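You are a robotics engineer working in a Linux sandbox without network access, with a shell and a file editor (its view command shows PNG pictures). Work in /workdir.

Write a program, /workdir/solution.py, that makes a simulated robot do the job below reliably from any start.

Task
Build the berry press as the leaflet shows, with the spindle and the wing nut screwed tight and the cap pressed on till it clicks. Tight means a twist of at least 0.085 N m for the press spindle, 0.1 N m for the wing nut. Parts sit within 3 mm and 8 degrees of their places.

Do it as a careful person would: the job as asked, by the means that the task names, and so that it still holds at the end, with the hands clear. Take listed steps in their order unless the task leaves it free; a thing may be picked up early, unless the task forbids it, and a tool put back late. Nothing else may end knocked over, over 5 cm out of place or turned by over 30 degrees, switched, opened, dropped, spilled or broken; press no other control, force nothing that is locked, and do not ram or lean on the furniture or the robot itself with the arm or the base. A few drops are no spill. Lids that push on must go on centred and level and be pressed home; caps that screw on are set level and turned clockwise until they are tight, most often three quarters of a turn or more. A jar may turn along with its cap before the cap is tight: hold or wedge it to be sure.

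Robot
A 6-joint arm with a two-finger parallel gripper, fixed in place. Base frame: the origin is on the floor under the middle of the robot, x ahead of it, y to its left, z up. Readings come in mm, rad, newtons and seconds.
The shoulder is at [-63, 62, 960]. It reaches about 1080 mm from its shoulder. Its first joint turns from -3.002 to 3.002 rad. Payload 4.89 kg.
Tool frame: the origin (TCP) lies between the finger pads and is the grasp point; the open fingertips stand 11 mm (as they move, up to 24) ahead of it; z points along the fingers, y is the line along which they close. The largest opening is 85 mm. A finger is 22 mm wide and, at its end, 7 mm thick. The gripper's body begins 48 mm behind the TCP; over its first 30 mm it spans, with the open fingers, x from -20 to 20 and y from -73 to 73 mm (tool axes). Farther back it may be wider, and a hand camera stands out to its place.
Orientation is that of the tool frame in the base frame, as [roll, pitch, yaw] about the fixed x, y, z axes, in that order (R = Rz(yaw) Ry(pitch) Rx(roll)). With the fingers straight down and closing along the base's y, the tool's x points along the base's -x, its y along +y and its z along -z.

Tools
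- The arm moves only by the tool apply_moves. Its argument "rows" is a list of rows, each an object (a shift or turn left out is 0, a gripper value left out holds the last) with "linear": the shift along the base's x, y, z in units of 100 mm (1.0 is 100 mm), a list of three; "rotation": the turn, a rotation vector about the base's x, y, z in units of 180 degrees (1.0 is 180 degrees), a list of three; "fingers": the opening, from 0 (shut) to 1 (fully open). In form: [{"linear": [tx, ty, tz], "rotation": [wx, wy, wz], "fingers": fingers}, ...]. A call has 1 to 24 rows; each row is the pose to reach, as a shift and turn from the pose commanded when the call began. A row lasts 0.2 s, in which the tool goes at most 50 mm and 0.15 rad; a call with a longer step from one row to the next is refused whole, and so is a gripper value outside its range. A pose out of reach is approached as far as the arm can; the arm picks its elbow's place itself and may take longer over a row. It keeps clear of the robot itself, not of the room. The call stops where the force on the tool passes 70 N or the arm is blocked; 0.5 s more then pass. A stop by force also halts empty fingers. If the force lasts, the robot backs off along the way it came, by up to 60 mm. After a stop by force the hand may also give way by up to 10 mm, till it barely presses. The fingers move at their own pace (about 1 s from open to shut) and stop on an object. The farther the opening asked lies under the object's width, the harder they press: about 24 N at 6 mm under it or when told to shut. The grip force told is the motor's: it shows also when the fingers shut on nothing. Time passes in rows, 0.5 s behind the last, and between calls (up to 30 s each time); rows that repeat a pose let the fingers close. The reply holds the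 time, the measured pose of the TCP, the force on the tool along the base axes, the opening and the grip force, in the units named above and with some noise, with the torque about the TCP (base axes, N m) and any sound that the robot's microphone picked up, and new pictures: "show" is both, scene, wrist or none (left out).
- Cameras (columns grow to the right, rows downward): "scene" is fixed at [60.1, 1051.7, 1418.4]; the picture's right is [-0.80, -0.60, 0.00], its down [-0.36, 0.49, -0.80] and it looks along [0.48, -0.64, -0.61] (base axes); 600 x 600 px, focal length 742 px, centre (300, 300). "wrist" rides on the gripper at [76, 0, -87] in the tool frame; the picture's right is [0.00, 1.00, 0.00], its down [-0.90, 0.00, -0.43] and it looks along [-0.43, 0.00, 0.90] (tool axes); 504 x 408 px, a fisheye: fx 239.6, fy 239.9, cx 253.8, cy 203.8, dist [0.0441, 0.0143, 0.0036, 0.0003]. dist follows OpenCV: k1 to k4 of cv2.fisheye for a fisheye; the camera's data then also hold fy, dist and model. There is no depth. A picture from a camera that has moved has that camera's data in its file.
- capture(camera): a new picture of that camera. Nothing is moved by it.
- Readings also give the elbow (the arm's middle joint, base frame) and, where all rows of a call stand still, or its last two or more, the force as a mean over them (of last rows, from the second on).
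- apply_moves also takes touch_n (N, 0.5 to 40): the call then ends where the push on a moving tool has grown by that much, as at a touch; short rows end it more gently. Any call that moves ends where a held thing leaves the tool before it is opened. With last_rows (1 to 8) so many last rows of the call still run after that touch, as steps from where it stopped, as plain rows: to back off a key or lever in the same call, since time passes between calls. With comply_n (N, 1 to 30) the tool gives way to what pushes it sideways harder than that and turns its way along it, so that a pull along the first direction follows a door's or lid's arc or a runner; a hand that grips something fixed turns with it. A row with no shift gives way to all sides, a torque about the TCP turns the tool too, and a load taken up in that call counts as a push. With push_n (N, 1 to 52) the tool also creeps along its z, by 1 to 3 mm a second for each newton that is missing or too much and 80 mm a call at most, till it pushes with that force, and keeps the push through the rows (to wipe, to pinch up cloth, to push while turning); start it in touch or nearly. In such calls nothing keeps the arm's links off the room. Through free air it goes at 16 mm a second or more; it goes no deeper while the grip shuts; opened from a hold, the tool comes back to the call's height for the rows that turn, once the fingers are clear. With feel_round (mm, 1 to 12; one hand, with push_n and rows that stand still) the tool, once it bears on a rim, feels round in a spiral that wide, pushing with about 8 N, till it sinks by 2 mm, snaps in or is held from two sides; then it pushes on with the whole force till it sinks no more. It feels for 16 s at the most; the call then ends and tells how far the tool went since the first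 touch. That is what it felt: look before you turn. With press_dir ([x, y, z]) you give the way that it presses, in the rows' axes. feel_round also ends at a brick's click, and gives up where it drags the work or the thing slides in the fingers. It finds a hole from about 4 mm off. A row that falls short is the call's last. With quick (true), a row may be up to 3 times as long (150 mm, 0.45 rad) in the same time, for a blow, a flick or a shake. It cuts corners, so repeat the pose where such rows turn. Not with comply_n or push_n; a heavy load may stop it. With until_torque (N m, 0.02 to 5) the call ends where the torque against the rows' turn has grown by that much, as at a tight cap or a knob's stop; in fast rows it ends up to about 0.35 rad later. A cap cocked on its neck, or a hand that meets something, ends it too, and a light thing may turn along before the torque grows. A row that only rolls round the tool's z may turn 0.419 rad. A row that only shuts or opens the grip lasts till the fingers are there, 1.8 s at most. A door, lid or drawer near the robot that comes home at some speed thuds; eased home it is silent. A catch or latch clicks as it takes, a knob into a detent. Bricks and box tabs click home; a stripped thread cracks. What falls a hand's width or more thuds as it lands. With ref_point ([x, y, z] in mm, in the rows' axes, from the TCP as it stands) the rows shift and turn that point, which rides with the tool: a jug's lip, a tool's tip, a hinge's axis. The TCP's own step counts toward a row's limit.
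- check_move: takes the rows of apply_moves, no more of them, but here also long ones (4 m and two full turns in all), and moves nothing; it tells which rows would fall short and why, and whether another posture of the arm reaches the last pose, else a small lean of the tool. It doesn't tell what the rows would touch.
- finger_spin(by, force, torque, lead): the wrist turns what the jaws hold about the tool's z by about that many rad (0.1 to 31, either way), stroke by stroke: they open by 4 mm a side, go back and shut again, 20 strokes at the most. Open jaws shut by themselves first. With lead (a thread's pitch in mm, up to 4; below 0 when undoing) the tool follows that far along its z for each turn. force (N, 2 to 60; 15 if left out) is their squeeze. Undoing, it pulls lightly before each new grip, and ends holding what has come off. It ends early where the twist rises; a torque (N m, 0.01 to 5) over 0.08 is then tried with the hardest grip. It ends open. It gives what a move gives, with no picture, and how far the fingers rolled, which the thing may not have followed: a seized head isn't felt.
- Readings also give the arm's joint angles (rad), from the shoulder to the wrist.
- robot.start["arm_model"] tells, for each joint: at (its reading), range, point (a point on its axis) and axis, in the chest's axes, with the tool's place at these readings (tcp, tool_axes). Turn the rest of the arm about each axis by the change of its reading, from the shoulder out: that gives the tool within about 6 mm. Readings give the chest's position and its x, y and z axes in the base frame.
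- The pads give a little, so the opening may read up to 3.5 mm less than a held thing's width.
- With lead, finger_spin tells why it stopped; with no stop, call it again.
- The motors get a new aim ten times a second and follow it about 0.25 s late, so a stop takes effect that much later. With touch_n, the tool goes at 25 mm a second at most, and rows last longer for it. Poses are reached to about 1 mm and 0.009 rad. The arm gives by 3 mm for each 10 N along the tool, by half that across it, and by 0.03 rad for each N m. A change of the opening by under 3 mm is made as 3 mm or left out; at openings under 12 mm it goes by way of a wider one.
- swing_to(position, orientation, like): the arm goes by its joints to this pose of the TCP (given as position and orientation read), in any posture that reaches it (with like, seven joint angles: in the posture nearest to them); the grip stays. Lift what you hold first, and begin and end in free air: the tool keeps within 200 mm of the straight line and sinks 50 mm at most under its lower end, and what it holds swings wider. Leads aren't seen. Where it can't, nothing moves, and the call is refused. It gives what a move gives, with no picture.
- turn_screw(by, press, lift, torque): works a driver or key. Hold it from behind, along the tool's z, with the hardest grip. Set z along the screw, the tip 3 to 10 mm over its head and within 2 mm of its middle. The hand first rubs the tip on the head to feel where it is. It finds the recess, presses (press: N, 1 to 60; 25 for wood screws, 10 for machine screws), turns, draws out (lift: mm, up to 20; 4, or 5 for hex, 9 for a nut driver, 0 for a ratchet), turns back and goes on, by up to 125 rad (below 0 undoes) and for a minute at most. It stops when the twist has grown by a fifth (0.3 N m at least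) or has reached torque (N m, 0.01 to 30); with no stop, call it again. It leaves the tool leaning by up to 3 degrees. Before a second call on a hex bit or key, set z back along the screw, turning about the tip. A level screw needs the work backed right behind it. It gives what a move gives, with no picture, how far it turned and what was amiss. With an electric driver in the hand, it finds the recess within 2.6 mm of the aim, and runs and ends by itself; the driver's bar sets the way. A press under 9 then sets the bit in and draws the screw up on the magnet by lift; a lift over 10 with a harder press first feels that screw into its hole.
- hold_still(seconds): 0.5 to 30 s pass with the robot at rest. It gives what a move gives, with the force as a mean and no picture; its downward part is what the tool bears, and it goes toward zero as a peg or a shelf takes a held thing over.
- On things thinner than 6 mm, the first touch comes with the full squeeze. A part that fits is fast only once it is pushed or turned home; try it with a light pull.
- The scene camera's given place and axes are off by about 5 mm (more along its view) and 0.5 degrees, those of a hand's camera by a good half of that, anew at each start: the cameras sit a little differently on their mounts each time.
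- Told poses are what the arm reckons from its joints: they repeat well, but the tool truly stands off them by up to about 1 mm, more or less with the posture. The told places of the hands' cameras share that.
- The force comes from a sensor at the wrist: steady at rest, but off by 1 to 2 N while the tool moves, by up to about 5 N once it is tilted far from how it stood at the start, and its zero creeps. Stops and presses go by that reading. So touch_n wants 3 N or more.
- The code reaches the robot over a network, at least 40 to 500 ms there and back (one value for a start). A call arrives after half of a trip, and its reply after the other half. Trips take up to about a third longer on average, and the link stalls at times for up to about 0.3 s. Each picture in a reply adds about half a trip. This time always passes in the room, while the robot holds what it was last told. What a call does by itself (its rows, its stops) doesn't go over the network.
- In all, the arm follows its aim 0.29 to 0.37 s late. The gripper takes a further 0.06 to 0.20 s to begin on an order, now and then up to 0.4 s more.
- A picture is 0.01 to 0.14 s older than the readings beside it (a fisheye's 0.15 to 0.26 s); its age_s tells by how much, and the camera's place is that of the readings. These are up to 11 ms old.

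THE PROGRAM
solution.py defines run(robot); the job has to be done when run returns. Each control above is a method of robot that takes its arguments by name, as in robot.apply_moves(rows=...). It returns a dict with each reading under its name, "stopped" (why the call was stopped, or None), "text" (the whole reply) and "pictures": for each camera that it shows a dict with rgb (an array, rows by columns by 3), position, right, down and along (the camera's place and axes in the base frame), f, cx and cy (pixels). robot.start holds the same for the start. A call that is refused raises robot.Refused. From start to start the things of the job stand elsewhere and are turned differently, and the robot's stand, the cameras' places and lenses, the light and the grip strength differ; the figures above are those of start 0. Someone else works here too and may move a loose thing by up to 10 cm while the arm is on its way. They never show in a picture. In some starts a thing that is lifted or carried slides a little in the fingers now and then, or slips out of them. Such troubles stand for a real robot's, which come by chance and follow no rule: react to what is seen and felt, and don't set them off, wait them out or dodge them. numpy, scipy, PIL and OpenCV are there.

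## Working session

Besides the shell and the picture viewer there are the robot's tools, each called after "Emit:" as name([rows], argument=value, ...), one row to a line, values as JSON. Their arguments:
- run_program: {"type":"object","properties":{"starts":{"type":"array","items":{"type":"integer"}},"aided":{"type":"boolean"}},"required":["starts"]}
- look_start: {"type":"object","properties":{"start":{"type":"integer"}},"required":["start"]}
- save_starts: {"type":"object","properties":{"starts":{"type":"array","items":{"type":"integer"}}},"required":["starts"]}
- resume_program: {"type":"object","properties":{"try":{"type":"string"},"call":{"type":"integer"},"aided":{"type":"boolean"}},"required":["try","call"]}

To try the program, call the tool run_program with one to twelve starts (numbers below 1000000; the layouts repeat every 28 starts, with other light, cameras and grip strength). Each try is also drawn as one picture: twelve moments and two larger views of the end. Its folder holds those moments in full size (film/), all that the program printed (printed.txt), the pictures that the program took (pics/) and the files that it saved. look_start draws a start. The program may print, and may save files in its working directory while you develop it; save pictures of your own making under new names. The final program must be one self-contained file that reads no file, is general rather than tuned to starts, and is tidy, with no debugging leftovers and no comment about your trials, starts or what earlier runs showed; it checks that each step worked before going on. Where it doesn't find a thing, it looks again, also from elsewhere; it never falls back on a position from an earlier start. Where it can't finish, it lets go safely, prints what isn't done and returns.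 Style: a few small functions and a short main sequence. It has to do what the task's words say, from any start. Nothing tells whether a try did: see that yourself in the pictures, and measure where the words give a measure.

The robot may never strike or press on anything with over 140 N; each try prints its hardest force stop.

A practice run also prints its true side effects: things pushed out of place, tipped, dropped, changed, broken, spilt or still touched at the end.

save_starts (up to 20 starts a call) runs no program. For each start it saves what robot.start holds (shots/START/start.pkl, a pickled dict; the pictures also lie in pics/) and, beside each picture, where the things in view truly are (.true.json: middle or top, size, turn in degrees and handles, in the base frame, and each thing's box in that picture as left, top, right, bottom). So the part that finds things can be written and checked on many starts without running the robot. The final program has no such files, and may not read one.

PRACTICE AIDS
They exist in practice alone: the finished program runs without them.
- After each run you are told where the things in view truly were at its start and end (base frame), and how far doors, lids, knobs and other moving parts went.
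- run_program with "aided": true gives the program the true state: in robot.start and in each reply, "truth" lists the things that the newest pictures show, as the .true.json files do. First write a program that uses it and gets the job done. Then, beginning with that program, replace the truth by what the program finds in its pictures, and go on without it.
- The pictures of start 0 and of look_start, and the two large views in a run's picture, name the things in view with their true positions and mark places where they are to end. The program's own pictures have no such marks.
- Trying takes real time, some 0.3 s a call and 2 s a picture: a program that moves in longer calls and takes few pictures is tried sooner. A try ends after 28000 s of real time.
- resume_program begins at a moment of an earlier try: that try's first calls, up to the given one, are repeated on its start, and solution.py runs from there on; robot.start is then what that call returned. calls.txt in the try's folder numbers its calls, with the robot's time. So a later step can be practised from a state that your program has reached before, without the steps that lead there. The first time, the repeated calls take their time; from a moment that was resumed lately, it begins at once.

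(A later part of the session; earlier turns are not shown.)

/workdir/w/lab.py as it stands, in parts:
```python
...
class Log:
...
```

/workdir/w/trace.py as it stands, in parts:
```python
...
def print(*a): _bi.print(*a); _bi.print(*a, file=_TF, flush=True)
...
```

Emit:
run_program(starts=[170,173,178,182,185,186,188,191], aided=true)

```text
start 170: the program ran to its end; ended at 1746 s after 616 calls; force stops 0; side effects: none; picture: runs/038_start170/film.png
truly, at the start (base frame, mm): iron press pan middle [539.0, 530.0, 769.0], turned -60.0 degrees; oak stave middle [475.0, 850.0, 785.0], turned 0.0 degrees; oak stave middle [475.0, 805.0, 785.0], turned 0.0 degrees; oak stave middle [475.0, 760.0, 785.0], turned 0.0 degrees; oak stave middle [475.0, 715.0, 785.0], turned 0.0 degrees; oak stave middle [475.0, 670.0, 785.0], turned 0.0 degrees; oak stave middle [535.0, 850.0, 785.0], turned 0.0 degrees; oak stave middle [535.0, 805.0, 785.0], turned 0.0 degrees; oak stave middle [535.0, 760.0, 785.0], turned 0.0 degrees; oak stave middle [535.0, 715.0, 785.0], turned 0.0 degrees; oak stave middle [535.0, 670.0, 785.0], turned 0.0 degrees; steel hoop middle [645.0, 760.0, 757.0], turned -90.0 degrees; pressing plate middle [628.0, 125.0, 779.0], turned -80.0 degrees; pressing block middle [550.0, 355.0, 757.0], turned -90.0 degrees; pressing block middle [445.0, 359.0, 757.0], turned -133.0 degrees; thrust washer middle [436.0, 296.0, 754.0], turned 14.0 degrees
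truly, at the end (base frame, mm): iron press pan middle [540.0, 530.0, 769.0], turned -60.0 degrees; oak stave middle [596.0, 546.0, 809.0], turned -76.0 degrees; oak stave middle [504.0, 554.0, 809.0], turned -114.0 degrees; oak stave middle [592.0, 515.0, 809.0], turned 67.0 degrees; oak stave middle [524.0, 576.0, 809.0], turned 30.0 degrees; oak stave middle [543.0, 487.0, 809.0], turned -6.0 degrees; oak stave middle [572.0, 493.0, 809.0], turned -150.0 degrees; oak stave middle [553.0, 582.0, 809.0], turned -6.0 degrees; oak stave middle [515.0, 498.0, 809.0], turned -43.0 degrees; oak stave middle [580.0, 571.0, 809.0], turned -42.0 degrees; oak stave middle [501.0, 525.0, 809.0], turned 102.0 degrees; steel hoop middle [549.0, 533.0, 835.0], turned 121.0 degrees; pressing plate middle [548.0, 535.0, 817.0], turned -15.0 degrees; pressing block middle [549.0, 535.0, 857.0], turned -60.0 degrees; pressing block middle [548.0, 535.0, 871.0], turned -149.0 degrees; thrust washer middle [549.0, 535.0, 882.0], turned -15.0 degrees
Trying again: the spindle slipped out of the fingers.
Trying again: the spindle slipped out of the fingers.
Trying again: the plate did not go in.
The press is built.

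start 173: the program ran to its end; ended at 1659 s after 660 calls; force stops 0; side effects: none; picture: runs/038_start173/film.png
truly, at the start (base frame, mm): iron press pan middle [516.0, 410.0, 769.0], turned -13.0 degrees; oak stave middle [425.0, 750.0, 785.0], turned 0.0 degrees; oak stave middle [425.0, 705.0, 785.0], turned 0.0 degrees; oak stave middle [425.0, 660.0, 785.0], turned 0.0 degrees; oak stave middle [425.0, 615.0, 785.0], turned 0.0 degrees; oak stave middle [425.0, 570.0, 785.0], turned 0.0 degrees; oak stave middle [485.0, 750.0, 785.0], turned 0.0 degrees; oak stave middle [485.0, 705.0, 785.0], turned 0.0 degrees; oak stave middle [485.0, 660.0, 785.0], turned 0.0 degrees; oak stave middle [485.0, 615.0, 785.0], turned 0.0 degrees; oak stave middle [485.0, 570.0, 785.0], turned 0.0 degrees; steel hoop middle [595.0, 660.0, 757.0], turned -90.0 degrees; pressing plate middle [605.0, 160.0, 783.0], turned -90.0 degrees; pressing block middle [500.0, 255.0, 757.0], turned -90.0 degrees; pressing block middle [395.0, 259.0, 757.0], turned 75.0 degrees; thrust washer middle [500.0, 165.0, 754.0], turned -90.0 degrees
truly, at the end (base frame, mm): iron press pan middle [516.0, 411.0, 769.0], turned -13.0 degrees; oak stave middle [544.0, 463.0, 809.0], turned -32.0 degrees; oak stave middle [474.0, 401.0, 809.0], turned 115.0 degrees; oak stave middle [564.0, 439.0, 809.0], turned 113.0 degrees; oak stave middle [472.0, 431.0, 809.0], turned 77.0 degrees; oak stave middle [550.0, 384.0, 809.0], turned 40.0 degrees; oak stave middle [566.0, 409.0, 809.0], turned 76.0 degrees; oak stave middle [487.0, 457.0, 809.0], turned 41.0 degrees; oak stave middle [522.0, 372.0, 809.0], turned 5.0 degrees; oak stave middle [514.0, 468.0,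 809.0], turned 6.0 degrees; oak stave middle [494.0, 379.0, 809.0], turned -30.0 degrees; steel hoop middle [518.0, 422.0, 835.0], turned 176.0 degrees; pressing plate middle [518.0, 420.0, 817.0], turned -73.0 degrees; pressing block middle [519.0, 421.0, 857.0], turned 167.0 degrees; pressing block middle [519.0, 420.0, 871.0], turned 77.0 degrees; thrust washer middle [519.0, 421.0, 882.0], turned -74.0 degrees
Trying again: the stave slipped out of the fingers.
Trying again: the spindle slipped out of the fingers.
Trying again: the spindle slipped out of the fingers.
Trying again: the fingers missed the spindle.
The press is built.

start 178: the program ran to its end; ended at 1198 s after 450 calls; force stops 0; side effects: none; picture: runs/038_start178/film.png
truly, at the start (base frame, mm): iron press pan middle [555.0, 420.0, 769.0], turned -90.0 degrees; oak stave middle [425.0, 750.0, 785.0], turned 0.0 degrees; oak stave middle [425.0, 705.0, 785.0], turned 0.0 degrees; oak stave middle [425.0, 660.0, 785.0], turned 0.0 degrees; oak stave middle [425.0, 615.0, 785.0], turned 0.0 degrees; oak stave middle [425.0, 570.0, 785.0], turned 0.0 degrees; oak stave middle [485.0, 750.0, 785.0], turned 0.0 degrees; oak stave middle [485.0, 705.0, 785.0], turned 0.0 degrees; oak stave middle [485.0, 660.0, 785.0], turned 0.0 degrees; oak stave middle [485.0, 615.0, 785.0], turned 0.0 degrees; oak stave middle [485.0, 570.0, 785.0], turned 0.0 degrees; steel hoop middle [595.0, 660.0, 757.0], turned -90.0 degrees; pressing plate middle [605.0, 160.0, 783.0], turned -90.0 degrees; pressing block middle [390.0, 331.0, 757.0], turned -117.0 degrees; pressing block middle [430.0, 255.0, 757.0], turned -90.0 degrees; thrust washer middle [624.0, 58.0, 754.0],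 turned 83.0 degrees
truly, at the end (base frame, mm): iron press pan middle [556.0, 420.0, 769.0], turned -90.0 degrees; oak stave middle [612.0, 406.0, 809.0], turned 72.0 degrees; oak stave middle [537.0, 460.0, 809.0], turned 36.0 degrees; oak stave middle [594.0, 381.0, 809.0], turned 36.0 degrees; oak stave middle [565.0, 469.0, 809.0], turned 0.0 degrees; oak stave middle [537.0, 381.0, 809.0], turned -36.0 degrees; oak stave middle [566.0, 372.0, 809.0], turned 0.0 degrees; oak stave middle [594.0, 460.0, 809.0], turned -36.0 degrees; oak stave middle [520.0, 406.0, 809.0], turned 108.0 degrees; oak stave middle [612.0, 435.0, 809.0], turned 108.0 degrees; oak stave middle [519.0, 435.0, 809.0], turned 72.0 degrees; steel hoop middle [566.0, 421.0, 835.0], turned 90.0 degrees; pressing plate middle [606.0, 160.0, 783.0], turned -90.0 degrees; pressing block middle [391.0, 331.0, 757.0], turned -117.0 degrees; pressing block middle [431.0, 255.0, 757.0], turned -90.0 degrees; thrust washer middle [625.0, 58.0, 754.0], turned 83.0 degrees
Trying again: the spindle slipped out of the fingers.
Trying again: the fingers missed the spindle.
Trying again: the fingers missed the spindle.
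Trying again: the fingers missed the spindle.
Trying again: the fingers missed the spindle.
Trying again: the fingers missed the spindle.
Trying again: the fingers missed the spindle.
Trying again: the fingers missed the spindle.
Stopped: the spindle could not be fitted. Not done: spindle, plate, block, block, washer, wing nut, cap.

start 182: the program ran to its end; ended at 1338 s after 577 calls; force stops 0; side effects: none; picture: runs/038_start182/film.png
truly, at the start (base frame, mm): iron press pan middle [439.0, 578.0, 769.0], turned 43.0 degrees; oak stave middle [325.0, 900.0, 785.0], turned 0.0 degrees; oak stave middle [325.0, 855.0, 785.0], turned 0.0 degrees; oak stave middle [325.0, 810.0, 785.0], turned 0.0 degrees; oak stave middle [325.0, 765.0, 785.0], turned 0.0 degrees; oak stave middle [325.0, 720.0, 785.0], turned 0.0 degrees; oak stave middle [385.0, 900.0, 785.0], turned 0.0 degrees; oak stave middle [385.0, 855.0, 785.0], turned 0.0 degrees; oak stave middle [385.0, 810.0, 785.0], turned 0.0 degrees; oak stave middle [385.0, 765.0, 785.0], turned 0.0 degrees; oak stave middle [385.0, 720.0, 785.0], turned 0.0 degrees; steel hoop middle [495.0, 810.0, 757.0], turned -90.0 degrees; pressing plate middle [505.0, 310.0, 783.0], turned -90.0 degrees; pressing block middle [400.0, 405.0, 757.0], turned -90.0 degrees; pressing block middle [296.0, 385.0, 757.0], turned 37.0 degrees; thrust washer middle [498.0, 138.0, 744.0], turned -102.0 degrees
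truly, at the end (base frame, mm): iron press pan middle [438.0, 578.0, 769.0], turned 42.0 degrees; oak stave middle [411.0, 629.0, 809.0], turned 24.0 degrees; oak stave middle [422.0, 538.0, 809.0], turned -12.0 degrees; oak stave middle [441.0, 632.0, 809.0], turned -12.0 degrees; oak stave middle [396.0, 553.0, 809.0], turned 132.0 degrees; oak stave middle [480.0, 591.0, 809.0], turned 96.0 degrees; oak stave middle [467.0, 618.0, 809.0], turned -48.0 degrees; oak stave middle [383.0, 579.0, 809.0], turned -84.0 degrees; oak stave middle [474.0, 561.0, 809.0], turned 60.0 degrees; oak stave middle [389.0, 609.0, 809.0], turned 60.0 degrees; oak stave middle [452.0, 541.0, 809.0], turned 24.0 degrees; steel hoop middle [431.0, 585.0, 835.0], turned 43.0 degrees; pressing plate middle [432.0, 585.0, 817.0], turned -78.0 degrees; pressing block middle [432.0, 585.0, 857.0], turned -138.0 degrees; pressing block middle [431.0, 586.0, 871.0], turned 132.0 degrees; thrust washer middle [432.0, 585.0, 882.0], turned -60.0 degrees
Trying again: the spindle slipped out of the fingers.
Trying again: the spindle slipped out of the fingers.
The press is built.

start 185: the program ran to its end; ended at 1033 s after 431 calls; force stops 0; side effects: none; picture: runs/038_start185/film.png
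truly, at the start (base frame, mm): iron press pan middle [639.0, 417.0, 769.0], turned -96.0 degrees; oak stave middle [475.0, 750.0, 785.0], turned 0.0 degrees; oak stave middle [475.0, 705.0, 785.0], turned 0.0 degrees; oak stave middle [475.0, 660.0, 785.0], turned 0.0 degrees; oak stave middle [475.0, 615.0, 785.0], turned 0.0 degrees; oak stave middle [475.0, 570.0, 785.0], turned 0.0 degrees; oak stave middle [535.0, 750.0, 785.0], turned 0.0 degrees; oak stave middle [535.0, 705.0, 785.0], turned 0.0 degrees; oak stave middle [535.0, 660.0, 785.0], turned 0.0 degrees; oak stave middle [535.0, 615.0, 785.0], turned 0.0 degrees; oak stave middle [535.0, 570.0, 785.0], turned 0.0 degrees; steel hoop middle [645.0, 660.0, 757.0], turned -90.0 degrees; pressing plate middle [655.0, 160.0, 783.0], turned -90.0 degrees; pressing block middle [550.0, 255.0, 757.0], turned -90.0 degrees; pressing block middle [480.0, 255.0, 757.0], turned -90.0 degrees; thrust washer middle [464.0, 119.0, 754.0], turned -139.0 degrees
truly, at the end (base frame, mm): iron press pan middle [639.0, 417.0, 769.0], turned -96.0 degrees; oak stave middle [693.0, 397.0, 809.0], turned 66.0 degrees; oak stave middle [625.0, 458.0, 809.0], turned 30.0 degrees; oak stave middle [672.0, 374.0, 809.0], turned 30.0 degrees; oak stave middle [604.0, 436.0, 809.0], turned 65.0 degrees; oak stave middle [615.0, 379.0, 809.0], turned -42.0 degrees; oak stave middle [644.0, 367.0, 809.0], turned -5.0 degrees; oak stave middle [682.0, 451.0, 809.0], turned -42.0 degrees; oak stave middle [600.0, 405.0, 809.0], turned 102.0 degrees; oak stave middle [696.0, 426.0, 809.0], turned 102.0 degrees; oak stave middle [654.0, 464.0, 809.0], turned -7.0 degrees; steel hoop middle [647.0, 415.0, 835.0], turned 85.0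 degrees; pressing plate middle [655.0, 160.0, 783.0], turned -90.0 degrees; pressing block middle [550.0, 255.0, 757.0], turned -90.0 degrees; pressing block middle [480.0, 255.0, 757.0], turned -90.0 degrees; thrust washer middle [464.0, 119.0, 754.0], turned -139.0 degrees
Trying again: the spindle slipped out of the fingers.
Trying again: the spindle was not found.
Stopped: test: lost twice. Not done: spindle, plate, block, block, washer, wing nut, cap.

start 186: the program ran to its end; ended at 1957 s after 695 calls; force stops 0; side effects: none; picture: runs/038_start186/film.png
truly, at the start (base frame, mm): iron press pan middle [424.0, 551.0, 769.0], turned 76.0 degrees; oak stave middle [425.0, 850.0, 785.0], turned 0.0 degrees; oak stave middle [425.0, 805.0, 785.0], turned 0.0 degrees; oak stave middle [425.0, 760.0, 785.0], turned 0.0 degrees; oak stave middle [425.0, 715.0, 785.0], turned 0.0 degrees; oak stave middle [425.0, 670.0, 785.0], turned 0.0 degrees; oak stave middle [485.0, 850.0, 785.0], turned 0.0 degrees; oak stave middle [485.0, 805.0, 785.0], turned 0.0 degrees; oak stave middle [485.0, 760.0, 785.0], turned 0.0 degrees; oak stave middle [485.0, 715.0, 785.0], turned 0.0 degrees; oak stave middle [485.0, 670.0, 785.0], turned 0.0 degrees; steel hoop middle [595.0, 760.0, 757.0], turned -90.0 degrees; pressing plate middle [605.0, 260.0, 783.0], turned -90.0 degrees; pressing block middle [500.0, 355.0, 757.0], turned -90.0 degrees; pressing block middle [395.0, 367.0, 757.0], turned 152.0 degrees; thrust washer middle [500.0, 265.0, 754.0], turned -90.0 degrees
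truly, at the end (base frame, mm): iron press pan middle [424.0, 551.0, 769.0], turned 77.0 degrees; oak stave middle [373.0, 578.0, 809.0], turned -121.0 degrees; oak stave middle [433.0, 509.0, 809.0], turned 23.0 degrees; oak stave middle [396.0, 597.0, 809.0], turned 23.0 degrees; oak stave middle [403.0, 506.0, 809.0], turned -13.0 degrees; oak stave middle [451.0, 584.0, 809.0], turned 129.0 degrees; oak stave middle [425.0, 599.0, 809.0], turned -13.0 degrees; oak stave middle [377.0, 521.0, 809.0], turned -49.0 degrees; oak stave middle [462.0, 557.0, 809.0], turned 94.0 degrees; oak stave middle [365.0, 549.0, 809.0], turned 96.0 degrees; oak stave middle [455.0, 528.0, 809.0], turned 58.0 degrees; steel hoop middle [413.0, 554.0, 835.0], turned 76.0 degrees; pressing plate middle [414.0, 553.0, 817.0], turned 32.0 degrees; pressing block middle [415.0, 553.0, 857.0], turned -103.0 degrees; pressing block middle [415.0, 553.0, 871.0], turned 167.0 degrees; thrust washer middle [414.0, 552.0, 882.0], turned -74.0 degrees
Trying again: the spindle slipped out of the fingers.
Trying again: the spindle slipped out of the fingers.
Trying again: the plate did not go in.
Trying again: the plate did not go in.
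Trying again: the plate did not go in.
Trying again: the plate did not go in.
The press is built.

start 188: the program ran to its end; ended at 1527 s after 591 calls; force stops 0; side effects: none; picture: runs/038_start188/film.png
truly, at the start (base frame, mm): iron press pan middle [324.0, 529.0, 769.0], turned 53.0 degrees; oak stave middle [325.0, 850.0, 785.0], turned 0.0 degrees; oak stave middle [325.0, 805.0, 785.0], turned 0.0 degrees; oak stave middle [325.0, 760.0, 785.0], turned 0.0 degrees; oak stave middle [325.0, 715.0, 785.0], turned 0.0 degrees; oak stave middle [325.0, 670.0, 785.0], turned 0.0 degrees; oak stave middle [385.0, 850.0, 785.0], turned 0.0 degrees; oak stave middle [385.0, 805.0, 785.0], turned 0.0 degrees; oak stave middle [385.0, 760.0, 785.0], turned 0.0 degrees; oak stave middle [385.0, 715.0, 785.0], turned 0.0 degrees; oak stave middle [385.0, 670.0, 785.0], turned 0.0 degrees; steel hoop middle [495.0, 760.0, 757.0], turned -90.0 degrees; pressing plate middle [505.0, 260.0, 783.0], turned -90.0 degrees; pressing block middle [400.0, 355.0, 757.0], turned -90.0 degrees; pressing block middle [330.0, 355.0, 757.0], turned -90.0 degrees; thrust washer middle [400.0, 265.0, 754.0], turned -90.0 degrees
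truly, at the end (base frame, mm): iron press pan middle [324.0, 529.0, 769.0], turned 53.0 degrees; oak stave middle [288.0, 575.0, 809.0], turned 35.0 degrees; oak stave middle [315.0, 487.0, 809.0], turned -1.0 degrees; oak stave middle [317.0, 584.0, 809.0], turned -1.0 degrees; oak stave middle [287.0, 496.0, 809.0], turned -37.0 degrees; oak stave middle [362.0, 549.0, 809.0], turned 107.0 degrees; oak stave middle [346.0, 574.0, 809.0], turned -37.0 degrees; oak stave middle [269.0, 520.0, 809.0], turned 107.0 degrees; oak stave middle [362.0, 519.0, 809.0], turned 70.0 degrees; oak stave middle [270.0, 551.0, 809.0], turned 71.0 degrees; oak stave middle [344.0, 495.0, 809.0], turned 35.0 degrees; steel hoop middle [315.0, 536.0, 835.0], turned 53.0 degrees; pressing plate middle [316.0, 535.0, 817.0], turned -67.0 degrees; pressing block middle [317.0, 535.0, 857.0], turned -127.0 degrees; pressing block middle [317.0, 535.0, 871.0], turned 143.0 degrees; thrust washer middle [316.0, 535.0, 882.0], turned -53.0 degrees
Trying again: the spindle slipped out of the fingers.
Trying again: the spindle slipped out of the fingers.
The press is built.

start 191: the program ran to its end; ended at 1346 s after 576 calls; force stops 0; side effects: none; picture: runs/038_start191/film.png
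truly, at the start (base frame, mm): iron press pan middle [381.0, 435.0, 769.0], turned -141.0 degrees; oak stave middle [375.0, 750.0, 785.0], turned 0.0 degrees; oak stave middle [375.0, 705.0, 785.0], turned 0.0 degrees; oak stave middle [375.0, 660.0, 785.0], turned 0.0 degrees; oak stave middle [375.0, 615.0, 785.0], turned 0.0 degrees; oak stave middle [375.0, 570.0, 785.0], turned 0.0 degrees; oak stave middle [435.0, 750.0, 785.0], turned 0.0 degrees; oak stave middle [435.0, 705.0, 785.0], turned 0.0 degrees; oak stave middle [435.0, 660.0, 785.0], turned 0.0 degrees; oak stave middle [435.0, 615.0, 785.0], turned 0.0 degrees; oak stave middle [435.0, 570.0, 785.0], turned 0.0 degrees; steel hoop middle [545.0, 660.0, 757.0], turned -90.0 degrees; pressing plate middle [509.0, 10.0, 778.0], turned 60.0 degrees; pressing block middle [450.0, 255.0, 757.0], turned -90.0 degrees; pressing block middle [380.0, 255.0, 757.0], turned -90.0 degrees; thrust washer middle [422.0, -19.0, 744.0], turned 177.0 degrees
truly, at the end (base frame, mm): iron press pan middle [381.0, 434.0, 769.0], turned -141.0 degrees; oak stave middle [404.0, 381.0, 809.0], turned 21.0 degrees; oak stave middle [400.0, 473.0, 809.0], turned -15.0 degrees; oak stave middle [374.0, 379.0, 809.0], turned -16.0 degrees; oak stave middle [425.0, 457.0, 809.0], turned -52.0 degrees; oak stave middle [339.0, 424.0, 809.0], turned 93.0 degrees; oak stave middle [350.0, 396.0, 809.0], turned -51.0 degrees; oak stave middle [436.0, 428.0, 809.0], turned 93.0 degrees; oak stave middle [347.0, 453.0, 809.0], turned 57.0 degrees; oak stave middle [428.0, 400.0, 809.0], turned 57.0 degrees; oak stave middle [370.0, 472.0, 809.0], turned 21.0 degrees; steel hoop middle [388.0, 427.0, 835.0], turned -142.0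 degrees; pressing plate middle [387.0, 427.0, 817.0], turned 113.0 degrees; pressing block middle [387.0, 427.0, 857.0], turned -142.0 degrees; pressing block middle [387.0, 427.0, 871.0], turned 128.0 degrees; thrust washer middle [387.0, 426.0, 882.0], turned -115.0 degrees
Trying again: the spindle slipped out of the fingers.
Trying again: the spindle slipped out of the fingers.
The press is built.
```

```bash
cd /workdir; for s in 186 170; do echo "=== $s"; sed -n '/SITS spindle/,/SITS plate True/p' runs/038_start$s/trace.txt | cut -c1-190 | head -40; done; echo === 178; sed -n '/FAULT/,$p' runs/038_start178/trace.txt | grep -v "call \|mark\|measure True \(pan\|plate\|block\)" | cut -c1-150 | head -30; echo === 173;  sed -n '/FAULT/,/SITS spindle/p' runs/038_start173/trace.txt | grep -v "call \|mark\|measure True \(pan\|plate\|block\)" | cut -c1-150 | head -50
```

```text
=== 186
[1068.3 c358]   SITS spindle True d[-0.2  0.2  0.6] r[-0.   0.4  0. ] s 0.42
[1075.5 c362] measure True plate [605.5 260.3 749.9] yaw 0.0 tilt 0.0 s 0.66 d[0.  0.3 0.1] r[0. 0. 0.] [0.65, 0.65]
[1075.5 c362]   grip w 29.5 yaw 0 lean 0 gap 10.0 | yaw 46 lean 0 gap -6.1 | cost 0 0 0
[1079.8 c364]   stayed plate True d[ 0.2 -0.1  0. ] r[0. 0. 0.] s 0.66
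[1083.4 c365]   feel -0.1  [ 0.1 -0. ] F [0.3, 0.2, 1.3] o 43.9
[1096.6 c370]   stayed pan True d[0.6 0.4 0. ] r[0.  0.  0.3] s 0.22
[1099.1 c371]   load plate d[-0.5 -0.5 -0.3] tilt 0
[1107.0 c373]   feel 36.7 touch [0.1 0.1] F [-0.1, 0.6, 1.4] o 30.1
[1109.7 c374]    call apply_moves {'push_n': 10, 'press_dir': [0, 0, -1]} stopped: None heard: None [414.6, 553.7, 901.9] F [-2.4, 0.0, 9.1] T [-0.12, -0.06, 0.0] o 30.1 []
[1111.1 c375]   feel 34.9 touch [0.  0.2] F [0.2, 0.3, 0.8] o 30.1
[1128.8 c376]    call apply_moves {'push_n': 10, 'press_dir': [0, 0, -1], 'feel_round': 4} stopped: None heard: None [413.4, 553.3, 898.1] F [3.2, 1.3, 9.6] T [-0.05, -0.03, 0.0] o 30.1 []
[1130.2 c377]   feel 32.2 touch [ 0.1 -0.1] F [2.1, 2.2, 0.9] o 30.1
[1132.8 c378]    call apply_moves {'push_n': 10, 'press_dir': [0, 0, -1]} stopped: None heard: None [413.4, 553.2, 897.8] F [4.2, 2.0, 8.5] T [0.07, -0.07, 0.01] o 30.1 []
[1134.3 c379]   feel 32.0 touch [ 0.1 -0.1] F [2.4, 2.8, 1.6] o 30.1
[1152.0 c380]    call apply_moves {'push_n': 10, 'press_dir': [0, 0, -1], 'feel_round': 6} stopped: None heard: None [411.5, 553.0, 896.7] F [8.1, -0.4, 6.5] T [-0.09, -0.14, -0.02] o 30.1 [
Trying again: the plate did not go in.
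[1167.6 c384]   feel 0.0  [0.2 0. ] F [0.8, 0.1, 0.3] o 30.1
[1178.8 c390] measure True pan [414.6 553.  749.5] yaw 76.3 tilt 0.0 s 0.29 d[-0.2  0.1 -0.1] r[0.  0.  0.2] [0.26, 0.32]
[1190.3 c394] measure True plate [608.6 260.5 749.7] yaw -0.2 tilt 0.0 s 0.68 d[2.8 0.5 2.8] r[0.1 0.1 0. ] [0.67, 0.67]
[1190.3 c394]   grip w 29.5 yaw 30 lean 0 gap 10.0 | yaw 46 lean 0 gap -6.1 | cost 0 0 0
[1195.3 c396]   stayed plate True d[-0.1  0.   0. ] r[0. 0. 0.] s 0.70
[1198.7 c397]   feel -0.2  [-0.1  0.1] F [0.5, -0.1, 1.3] o 43.6
[1211.8 c402]   stayed pan True d[0.2 0.4 0. ] r[0.  0.  0.2] s 0.23
[1214.3 c403]   load plate d[-0.1 -0.1  0.4] tilt 0
[1222.2 c405]   feel 36.2 touch [-0.3  0.3] F [0.0, 1.1, 1.5] o 30.1
[1224.8 c406]    call apply_moves {'push_n': 10, 'press_dir': [0, 0, -1]} stopped: None heard: None [414.3, 553.3, 901.4] F [-3.2, 1.9, 9.2] T [-0.11, 0.02, 0.01] o 30.1 []
[1226.3 c407]   feel 34.9 touch [0.4 0. ] F [-1.2, 1.2, -0.7] o 30.1
[1244.0 c408]    call apply_moves {'push_n': 10, 'press_dir': [0, 0, -1], 'feel_round': 4} stopped: None heard: None [413.4, 552.6, 897.4] F [2.7, 12.0, 8.6] T [0.24, 0.31, 0.03] o 30.1 []
[1245.5 c409]   feel 30.2 touch [-0.8 -0.7] F [-0.5, 0.6, -0.3] o 30.1
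[1248.2 c410]    call apply_moves {'push_n': 10, 'press_dir': [0, 0, -1]} stopped: None heard: None [412.7, 552.7, 894.2] F [-2.9, 0.2, 9.6] T [-0.08, 0.14, -0.01] o 30.1 []
[1249.6 c411]   feel 28.0 touch [ 0.1 -0.3] F [1.4, 0.1, 0.3] o 30.1
[1255.6 c412]    call apply_moves {'push_n': 10, 'press_dir': [0, 0, -1], 'feel_round': 6} stopped: stopped in row 8: it sank and bears again, or is held from two sides; the commanded pose i
Trying again: the plate did not go in.
[1271.2 c416]   feel -0.3  [ 0.2 -0.1] F [0.5, -0.1, 1.1] o 30.1
[1282.4 c422] measure True pan [414.4 552.8 749.4] yaw 76.4 tilt 0.0 s 0.30 d[-0.2  0.1 -0.1] r[0.  0.  0.1] [0.26, 0.34]
[1293.5 c426] measure True plate [608.6 260.6 749.8] yaw 29.8 tilt 0.0 s 0.66 d[-0.7 -0.2  3.4] r[-0.3  0.5  0. ] [0.64, 0.66]
[1293.5 c426]   grip w 29.5 yaw -30 lean 0 gap 10.0 | yaw 46 lean 0 gap -6.1 | cost 0 1 0
[1298.7 c428]   stayed plate True d[0.2 0.1 0. ] r[ 0.  0. -0.] s 0.66
[1302.2 c429]   feel -0.4  [0.3 0.2] F [0.7, 0.0, 2.0] o 43.9
[1315.1 c434]   stayed pan True d[0.8 0.7 0. ] r[ 0.   0.  -0.2] s 0.21
=== 170
[1165.9 c378]   SITS spindle True d[0.1 0.4 0.1] r[-0.2 -0.2  0. ] s 0.47
[1173.8 c382] measure True plate [629.  130.7 745.9] yaw 0.0 tilt 10.1 s 0.62 d[0.1 0.2 0.7] r[-0.1 -0.1  0. ] [0.6, 0.62]
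[1173.8 c382]   grip w 29.5 yaw 0 lean 10 gap 10.0 | yaw 30 lean 0 gap -6.1 | cost 0 0 0
[1178.3 c384]   stayed plate True d[ 0.2 -0.1  0. ] r[-0.  0.  0.] s 0.61
[1182.0 c385]   feel 0.3  [0.5 0. ] F [0.1, -0.6, 0.1] o 43.2
[1196.1 c390]   stayed pan True d[0.6 0.4 0. ] r[ 0.   0.  -0.3] s 0.24
[1198.6 c391]   load plate d[-1.2 -0.6  1.4] tilt 0
[1205.0 c392]   feel 49.0 touch [0.1 0.2] F [0.4, 0.8, 0.3] o 29.1
[1207.7 c393]    call apply_moves {'push_n': 10, 'press_dir': [0, 0, -1]} stopped: None heard: None [549.3, 534.7, 901.4] F [1.4, 2.5, 4.1] T [0.09, -0.01, 0.02] o 29.1 []
[1209.2 c394]   feel 35.2 touch [0. 0.] F [0.5, 0.3, 1.2] o 29.1
[1215.8 c395]    call apply_moves {'push_n': 10, 'press_dir': [0, 0, -1], 'feel_round': 4} stopped: stopped in row 8: it sank and bears again, or is held from two sides; the commanded pose i
[1217.2 c396]   feel 35.6 touch [0. 0.] F [0.4, -1.0, 0.9] o 29.1
[1219.9 c397]    call apply_moves {'push_n': 10, 'press_dir': [0, 0, -1]} stopped: None heard: None [550.2, 535.4, 901.1] F [-1.6, -3.5, 10.2] T [0.18, 0.11, 0.05] o 29.1 []
[1221.4 c398]   feel 35.2 touch [0.3 0.4] F [-1.6, -2.4, 0.9] o 29.1
[1239.1 c399]    call apply_moves {'push_n': 10, 'press_dir': [0, 0, -1], 'feel_round': 6} stopped: None heard: None [550.6, 535.6, 900.7] F [-7.8, -5.4, 7.7] T [0.09, 0.26, 0.02] o 29.1 []
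Trying again: the plate did not go in.
[1255.6 c403]   feel 2.5 touch [0.4 0.1] F [0.2, -0.2, -0.1] o 28.8
[1267.1 c409] measure True pan [548.7 534.6 749.7] yaw -59.5 tilt 0.0 s 0.29 d[-0.2  0.  -0. ] r[0.  0.  0.1] [0.29, 0.3]
[1278.8 c413] measure True plate [629.4 130.3 745.4] yaw 0.0 tilt 10.2 s 0.62 d[ 0.1 -0.5  0.1] r[ 0.1 -0.1  0. ] [0.62, 0.61]
[1278.8 c413]   grip w 29.5 yaw -30 lean 10 gap 10.0 | yaw 31 lean 0 gap -6.1 | cost 0 0 0
[1284.1 c415]   stayed plate True d[-0.1 -0.1  0. ] r[-0. -0.  0.] s 0.59
[1287.8 c416]   feel -0.1  [0.1 0.4] F [0.1, -0.4, -0.3] o 43.6
[1301.9 c421]   stayed pan True d[ 0.7 -0.1  0. ] r[ 0.   0.  -0.3] s 0.25
[1304.4 c422]   load plate d[-1.5 -0.8  1.6] tilt 0
[1310.5 c423]   feel 50.5 touch [0.3 0.5] F [1.1, 1.1, -0.8] o 28.8
[1313.2 c424]    call apply_moves {'push_n': 10, 'press_dir': [0, 0, -1]} stopped: None heard: None [548.9, 534.9, 900.3] F [1.6, 2.3, 0.7] T [0.05, 0.03, 0.04] o 28.8 []
[1315.8 c425]   feel 15.1 touch [0.2 0. ] F [0.7, 0.8, -1.1] o 28.8
[1323.6 c426]    call apply_moves {'push_n': 10, 'press_dir': [0, 0, -1], 'feel_round': 4} stopped: stopped in row 8: it sank and bears again, or is held from two sides; the commanded pose i
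[1334.1 c432]   SITS plate True d[-0.2  0.5  0.3] r[-0.1 -0.   0. ] s 0.61
=== 178
[ 582.7 c259] FAULT drop False spindle at [605. 295. 877.] pan [565. 420. 750.]
Trying again: the spindle slipped out of the fingers.
[ 597.0 c267] measure False spindle [598.8 305.  743.3] yaw 19.7 tilt 8.1 s 0.03 d[-2.7  3.1 -6.7] r[ 0.1 -8.1 -0. ] [-0.02, 0.07]
[ 644.2 c279] measure True spindle [681.8 379.3 747. ] yaw -89.3 tilt 90.0 s 0.44 d[ 0.1 -0.6 -0.5] r[-0.  0.  0.] [0.44, 0.44]
[ 644.2 c279]   grip w 14 yaw -89 lean 40 gap -17.9 | yaw -90 lean 50 gap 10.0 | cost 0 2 17470
[ 644.2 c279]   grip w 14 yaw 91 lean 0 gap -15.4 | yaw -120 lean 0 gap 2.7 | cost 30 1 12616
[ 652.6 c281]   stayed spindle True d[-0.   0.8  1.1] r[ 0.1 -0.   0. ] s 0.44
[ 661.9 c283]   feel 7.8 touch [-0.3 -0. ] F [-0.4, -0.3, 1.0] o 27.6
Trying again: the fingers missed the spindle.
[ 730.4 c306] measure True spindle [683.6 240.4 746.9] yaw 90.8 tilt 90.0 s 0.44 d[ 0.1  0.1 -0.5] r[-0.6  0.   0. ] [0.44, 0.44]
[ 730.4 c306]   grip w 14 yaw -89 lean 40 gap -17.6 | yaw -90 lean 50 gap 10.0 | cost 0 2 17817
[ 730.4 c306]   grip w 14 yaw -89 lean 0 gap -15.6 | yaw 60 lean 0 gap 2.7 | cost 30 2 12724
[ 740.8 c308]   stayed spindle True d[ 0.   0.9 -1. ] r[-0.1  0.   0. ] s 0.44
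[ 750.0 c310]   feel 8.1 touch [-0.2  0. ] F [0.1, 0.1, 0.7] o 27.9
Trying again: the fingers missed the spindle.
[ 820.7 c333] measure True spindle [681.5 379.8 747. ] yaw -89.0 tilt 90.0 s 0.44 d[  0.    1.7 139.2] r[179.1  -0.   -0. ] [0.44, 0.44]
[ 820.7 c333]   grip w 14 yaw -89 lean 40 gap -17.5 | yaw -90 lean 50 gap 10.0 | cost 0 2 17771
[ 820.7 c333]   grip w 14 yaw 91 lean 17 gap -15.4 | yaw -120 lean 17 gap 2.2 | cost 48 1 12856
[ 829.0 c335]   stayed spindle True d[0.  0.6 0.6] r[-0.1  0.  -0. ] s 0.44
[ 838.5 c337]   feel 7.9 touch [-0.3  0.4] F [-1.2, -0.3, 0.9] o 28.5
Trying again: the fingers missed the spindle.
[ 907.9 c360] measure True spindle [681.6 379.5 747. ] yaw -89.1 tilt 90.0 s 0.44 d[  0.1   1.2 138.7] r[179.4  -0.   -0. ] [0.44, 0.44]
[ 907.9 c360]   grip w 14 yaw -89 lean 40 gap -17.7 | yaw -90 lean 50 gap 10.0 | cost 0 2 17809
[ 907.9 c360]   grip w 14 yaw 91 lean 0 gap -15.7 | yaw -120 lean 0 gap 2.7 | cost 30 1 12773
[ 916.3 c362]   stayed spindle True d[-0.   0.4  0.8] r[-0.2  0.  -0. ] s 0.44
[ 925.6 c364]   feel 7.5 touch [ 0.1 -0.7] F [0.2, 0.0, 0.9] o 27.9
Trying again: the fingers missed the spindle.
[ 994.3 c387] measure True spindle [683.6 240.5 747. ] yaw 90.8 tilt 90.0 s 0.44 d[ 0.1 -0.2 -0.3] r[-0.6  0.   0. ] [0.44, 0.44]
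[ 994.3 c387]   grip w 14 yaw -89 lean 40 gap -17.6 | yaw -90 lean 50 gap 10.0 | cost 0 2 17798
[ 994.3 c387]   grip w 14 yaw -89 lean 0 gap -15.6 | yaw 60 lean 0 gap 2.7 | cost 30 2 12758
=== 173
[ 625.9 c284] FAULT drop False spindle at [588. 316. 845.] pan [519. 421. 750.]
Trying again: the spindle slipped out of the fingers.
[ 640.2 c292] measure False spindle [598.8 310.1 741.7] yaw 35.3 tilt 12.6 s 0.04 d[  6.3 -18.   -8.4] r[ -6.1 -11.3   0.4] [0.08, 0.01]
[ 687.9 c304] measure True spindle [627.6 432.6 757.1] yaw -98.0 tilt 90.0 s 0.43 d[-0.   0.1  0.2] r[ 0.2  0.  -0. ] [0.43, 0.42]
[ 687.9 c304]   grip w 14 yaw -98 lean 40 gap -12.0 | yaw -90 lean 50 gap 10.0 | cost 0 2 6686
[ 687.9 c304]   grip w 14 yaw 82 lean 17 gap 2.4 | yaw 120 lean 17 gap 0.6 | cost 18 1 52
[ 696.6 c306]   stayed spindle True d[ 0.  -1.8 -2.2] r[-1.3  0.  -0. ] s 0.35
[ 700.6 c307]   feel 0.1  [-0.1  0.4] F [-0.6, -0.6, 0.2] o 27.5
[ 713.8 c311]   feel 2.7 touch [-0.1  0.1] F [-0.8, 0.7, 0.8] o 14.1
[ 724.7 c317] measure True spindle [610.5 484.7 756.9] yaw 119.9 tilt 90.0 s 0.42 d[-0.3  0.6 -0.7] r[ 0.   0.1 -0. ] [0.41, 0.43]
[ 724.7 c317]   grip w 14 yaw -60 lean 40 gap 2.0 | yaw -90 lean 50 gap 10.0 | cost 1 2 32
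[ 732.7 c319]   stayed spindle True d[0.  1.  0.1] r[ 0.2  0.  -0. ] s 0.18
[ 737.4 c320]   feel 0.5  [-0.4  0.3] F [0.4, -0.8, -0.2] o 28.0
[ 754.3 c325]   feel 5.4 touch [0.4 0.5] F [0.2, -1.0, 0.6] o 13.6
[ 766.8 c331] measure True spindle [611.  281.5 750. ] yaw 90.2 tilt 0.0 s 0.40 d[ 0.3  0.2 -2.1] r[-0.1 -0.1 -0. ] [0.34, 0.38]
[ 766.8 c331]   grip w 14 yaw 30 lean 0 gap 10.0 | yaw 17 lean 0 gap 10.0 | cost 0 0 0
[ 770.8 c333]   stayed spindle True d[ 0.3 -0.   0. ] r[ 0.  0. -0.] s 0.48
[ 776.2 c334]   feel -0.5  [-0.4  0. ] F [-0.3, -0.2, 0.2] o 27.5
[ 779.6 c336] FAULT drop False spindle at [562. 356. 880.] pan [519. 421. 750.]
Trying again: the spindle slipped out of the fingers.
[ 796.0 c344] measure False spindle [558.  388.9 750. ] yaw 84.2 tilt 0.0 s 0.08 d[23.8  1.  -0. ] r[ 0.1 -0.  -0. ] [0.14, -0.01]
[ 844.1 c356] measure True spindle [442.2 302.3 756.9] yaw -23.8 tilt 90.0 s 0.44 d[-0.1 -0.7 -0.2] r[-0.3 -0.   0. ] [0.44, 0.43]
[ 844.1 c356]   grip w 14 yaw -24 lean 40 gap -3.9 | yaw -90 lean 50 gap 10.0 | cost 1 1 3814
[ 844.1 c356]   grip w 14 yaw -24 lean 0 gap 2.7 | yaw -30 lean 0 gap 2.7 | cost 30 1 50
[ 851.9 c358]   stayed spindle True d[ 0.   0.4 -1.2] r[0.3 0.  0. ] s 0.39
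[ 854.2 c359]   feel 11.8 touch [0.4 0. ] F [-1.2, -0.4, 0.7] o 28.8
Trying again: the fingers missed the spindle.
[ 887.5 c378] measure False block [494.3 258.9 749.9] yaw 84.4 tilt 0.0 s 0.13 d[ 3.2  6.2 -0.1] r[ 0.   0.  -5.7] [0.18, 0.08]
[ 911.6 c394] measure True washer [500.9 165.8 749.9] yaw 90.9 tilt 0.0 s 0.59 d[-0.4  0.   0.1] r[ 0.  0. -0.] [0.6, 0.54]
[ 959.1 c406] measure True spindle [442.7 301.9 757. ] yaw -23.6 tilt 90.0 s 0.43 d[-0.1 -0.4  0.7] r[-0.3  0.   0. ] [0.44, 0.43]
[ 959.1 c406]   grip w 14 yaw -24 lean 40 gap -5.3 | yaw -90 lean 50 gap 10.0 | cost 1 1 4668
[ 959.1 c406]   grip w 14 yaw -24 lean 0 gap 2.8 | yaw -30 lean 0 gap 2.7 | cost 30 1 30
[ 966.5 c408]   stayed spindle True d[ 0.   0.5 -0.1] r[0.1 0.  0. ] s 0.43
[ 969.4 c409]   feel 0.3  [0.1 0.6] F [-0.3, -0.9, -0.1] o 28.5
[ 979.9 c413]   feel 3.3 touch [-0.  -0.5] F [-1.3, -0.6, 0.7] o 13.6
[ 989.4 c419] measure True spindle [486.5 137.3 756.9] yaw 150.3 tilt 90.0 s 0.43 d[-0.1 -1.5  0.6] r[-0.4  0.1  0. ] [0.42, 0.43]
[ 989.4 c419]   grip w 14 yaw -30 lean 40 gap 2.1 | yaw -90 lean 50 gap 10.0 | cost 1 1 31
[ 996.2 c421]   stayed spindle True d[0.  0.6 4. ] r[ 0.  0. -0.] s 0.36
[1000.9 c422]   feel -0.4  [-0.1  0.2] F [0.7, -2.2, -0.8] o 28.5
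[1013.8 c426]   feel 10.9 touch [-0.1  0.7] F [-0.8, -1.3, -1.1] o 13.6
[1029.9 c433] measure True spindle [611.3 281.5 750. ] yaw 90.1 tilt 0.0 s 0.40 d[-0.2 -0.  -1.1] r[ 0.1  0.7 -0. ] [0.38, 0.36]
[1029.9 c433]   grip w 14 yaw -30 lean 0 gap 10.0 | yaw 17 lean 0 gap 10.0 | cost 0 1 0
[1034.3 c435]   stayed spindle True d[-0.4 -0.4  0. ] r[0. 0. 0.] s 0.46
[1039.5 c436]   feel 0.3  [-0.1 -0.4] F [-0.9, -0.6, -0.1] o 28.5
[1050.9 c441]   stayed pan True d[0.1 0.2 0. ] r[ 0.   0.  -0.1] s 0.26
[1058.5 c443]   feel 3.9 touch [-0.8 -0.6] F [-0.1, -0.1, -2.4] o 14.1
[1228.7 c454]   SITS spindle True d[-0.4  0.2  0.3] r[-0.3  0.1 -0. ] s 0.47
```

```bash
cd /workdir/w; cat > t96.py <<'E'
from lab import *
for s in (170,173,186):
    L=Log(f'038_start{s}'); last=None
    for c in L.ids:
        for x in L.raw[c][5].get('truth') or []:
            if 'hoop' in x['name'] and c>235:
                k=np.r_[x['centre'],x['tilt'],x['yaw']]
                if last is None or abs(k-last).max()>1.5: print(s,c,x['centre'],x['tilt'],x['yaw']); last=k
E
python3 t96.py; grep -h FAULT ../runs/038_start{170,173,186}/trace.txt
```

```text
170 236 [645.0, 760.0, 757.0] 0 -90.0
170 267 [549.0, 535.0, 865.0] 0 121.0
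170 273 [548.0, 535.0, 835.0] 0 121.0
170 290 [551.0, 531.0, 835.0] 1 120.0
170 376 [550.0, 533.0, 835.0] 0 120.0
173 236 [595.0, 660.0, 757.0] 0 -90.0
173 248 [586.0, 589.0, 757.0] 0 -92.0
173 267 [518.0, 421.0, 859.0] 5 167.0
173 273 [518.0, 421.0, 835.0] 0 167.0
173 290 [518.0, 422.0, 835.0] 0 176.0
186 237 [595.0, 760.0, 757.0] 0 -90.0
186 248 [415.0, 554.0, 865.0] 0 76.0
186 254 [415.0, 554.0, 835.0] 0 76.0
186 271 [410.0, 556.0, 835.0] 1 77.0
186 310 [410.0, 556.0, 835.0] 1 73.0
186 356 [411.0, 556.0, 835.0] 1 75.0
186 667 [413.0, 554.0, 835.0] 0 76.0
[ 733.6 c284] FAULT drop False spindle at [580. 491. 880.] pan [549. 534. 750.]
[ 901.6 c338] FAULT drop False spindle at [643. 405. 801.] pan [549. 534. 750.]
[ 625.9 c284] FAULT drop False spindle at [588. 316. 845.] pan [519. 421. 750.]
[ 779.6 c336] FAULT drop False spindle at [562. 356. 880.] pan [519. 421. 750.]
[ 645.4 c265] FAULT drop False spindle at [506. 473. 862.] pan [415. 553. 750.]
[ 766.2 c304] FAULT drop False spindle at [480. 496. 879.] pan [415. 553. 750.]
```

```bash
cd /workdir && cat mk.sh && wc -l src/* && ls w | head -150 && ls -d runs/* tries/* 2>/dev/null | tail -5; ls
```

```text
#!/bin/bash
cd /workdir; cat src/[0-9]*.py > solution.py; [ "$1" = final ] || cat w/trace.py $1 >> solution.py; python3 -m pyflakes solution.py 2>/dev/null; python3 -c "import ast;ast.parse(open('/workdir/solution.py').read())"; wc -l solution.py
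  130 src/1_geometry.py
  169 src/2_parts.py
  381 src/3_vision.py
  116 src/4_arm.py
  243 src/5_bench.py
  344 src/6_build.py
 1383 total
a.png
b.png
b0.png
b1.png
c154.pkl
cal1.pkl
cal11.pkl
cal2.pkl
cal3.pkl
cal4.pkl
cal8.pkl
cap.py
d_spindle.py
d_stave.py
dev.py
drops.py
drops2.py
drops3.py
e1.py
e2.py
e3.py
e4.py
e5.py
ends.py
faults.py
inv.py
inv_a.txt
inv_b.txt
lab.py
leaf.png
lying.pkl
m18.npy
mock.py
mock2.py
nutflip.py
nutlab.py
nutlab2.py
nuts.pkl
nuts2.pkl
nutviews.py
o1
o1.txt
o2
o2.txt
pics.py
probe.py
rep.py
sheet.py
sheet0.png
sheet12.png
sheet18.png
sheet24.png
sheet6.png
show.py
sp.npy
src_018
src_020
src_021
src_022
src_023
src_025
src_027
src_031
src_032
src_034
src_035
src_035b
sub.py
t1.py
t10.py
t11.py
t12.py
t13.py
t14.py
t15.py
t16.py
t17.py
t18.py
t19.py
t2.py
t20.py
t21.py
t22.py
t23.py
t24.py
t25.py
t26.py
t3.py
t30.py
t31.py
t32.py
t33.py
t34.py
t35.py
t36.py
t37.py
t38.py
t39.py
t4.py
t40.py
t41.py
t42.py
t43.py
t44.py
t45.py
t46.py
t47.py
t48.py
t5.py
t50.py
t51.py
t52.py
t53.py
t54.py
t55.py
t56.py
t57.py
t57a.txt
t57b.txt
t58.py
t59.py
t6.py
t60.py
t61.py
t62.py
t63.py
t64.py
t7.py
t70.py
t71.py
t72.py
t73.py
t74.py
t75.py
t76.py
t77.py
t78.py
t79.py
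t8.py
t80.py
t81.py
t82.py
t83.py
t9.py
t90.py
t91.py
t92.py
t93.py
t94.py
t95.py
runs/038_start182
runs/038_start185
runs/038_start186
runs/038_start188
runs/038_start191
mk.sh
pics
runs
shots
solution.py
src
start0
w
```

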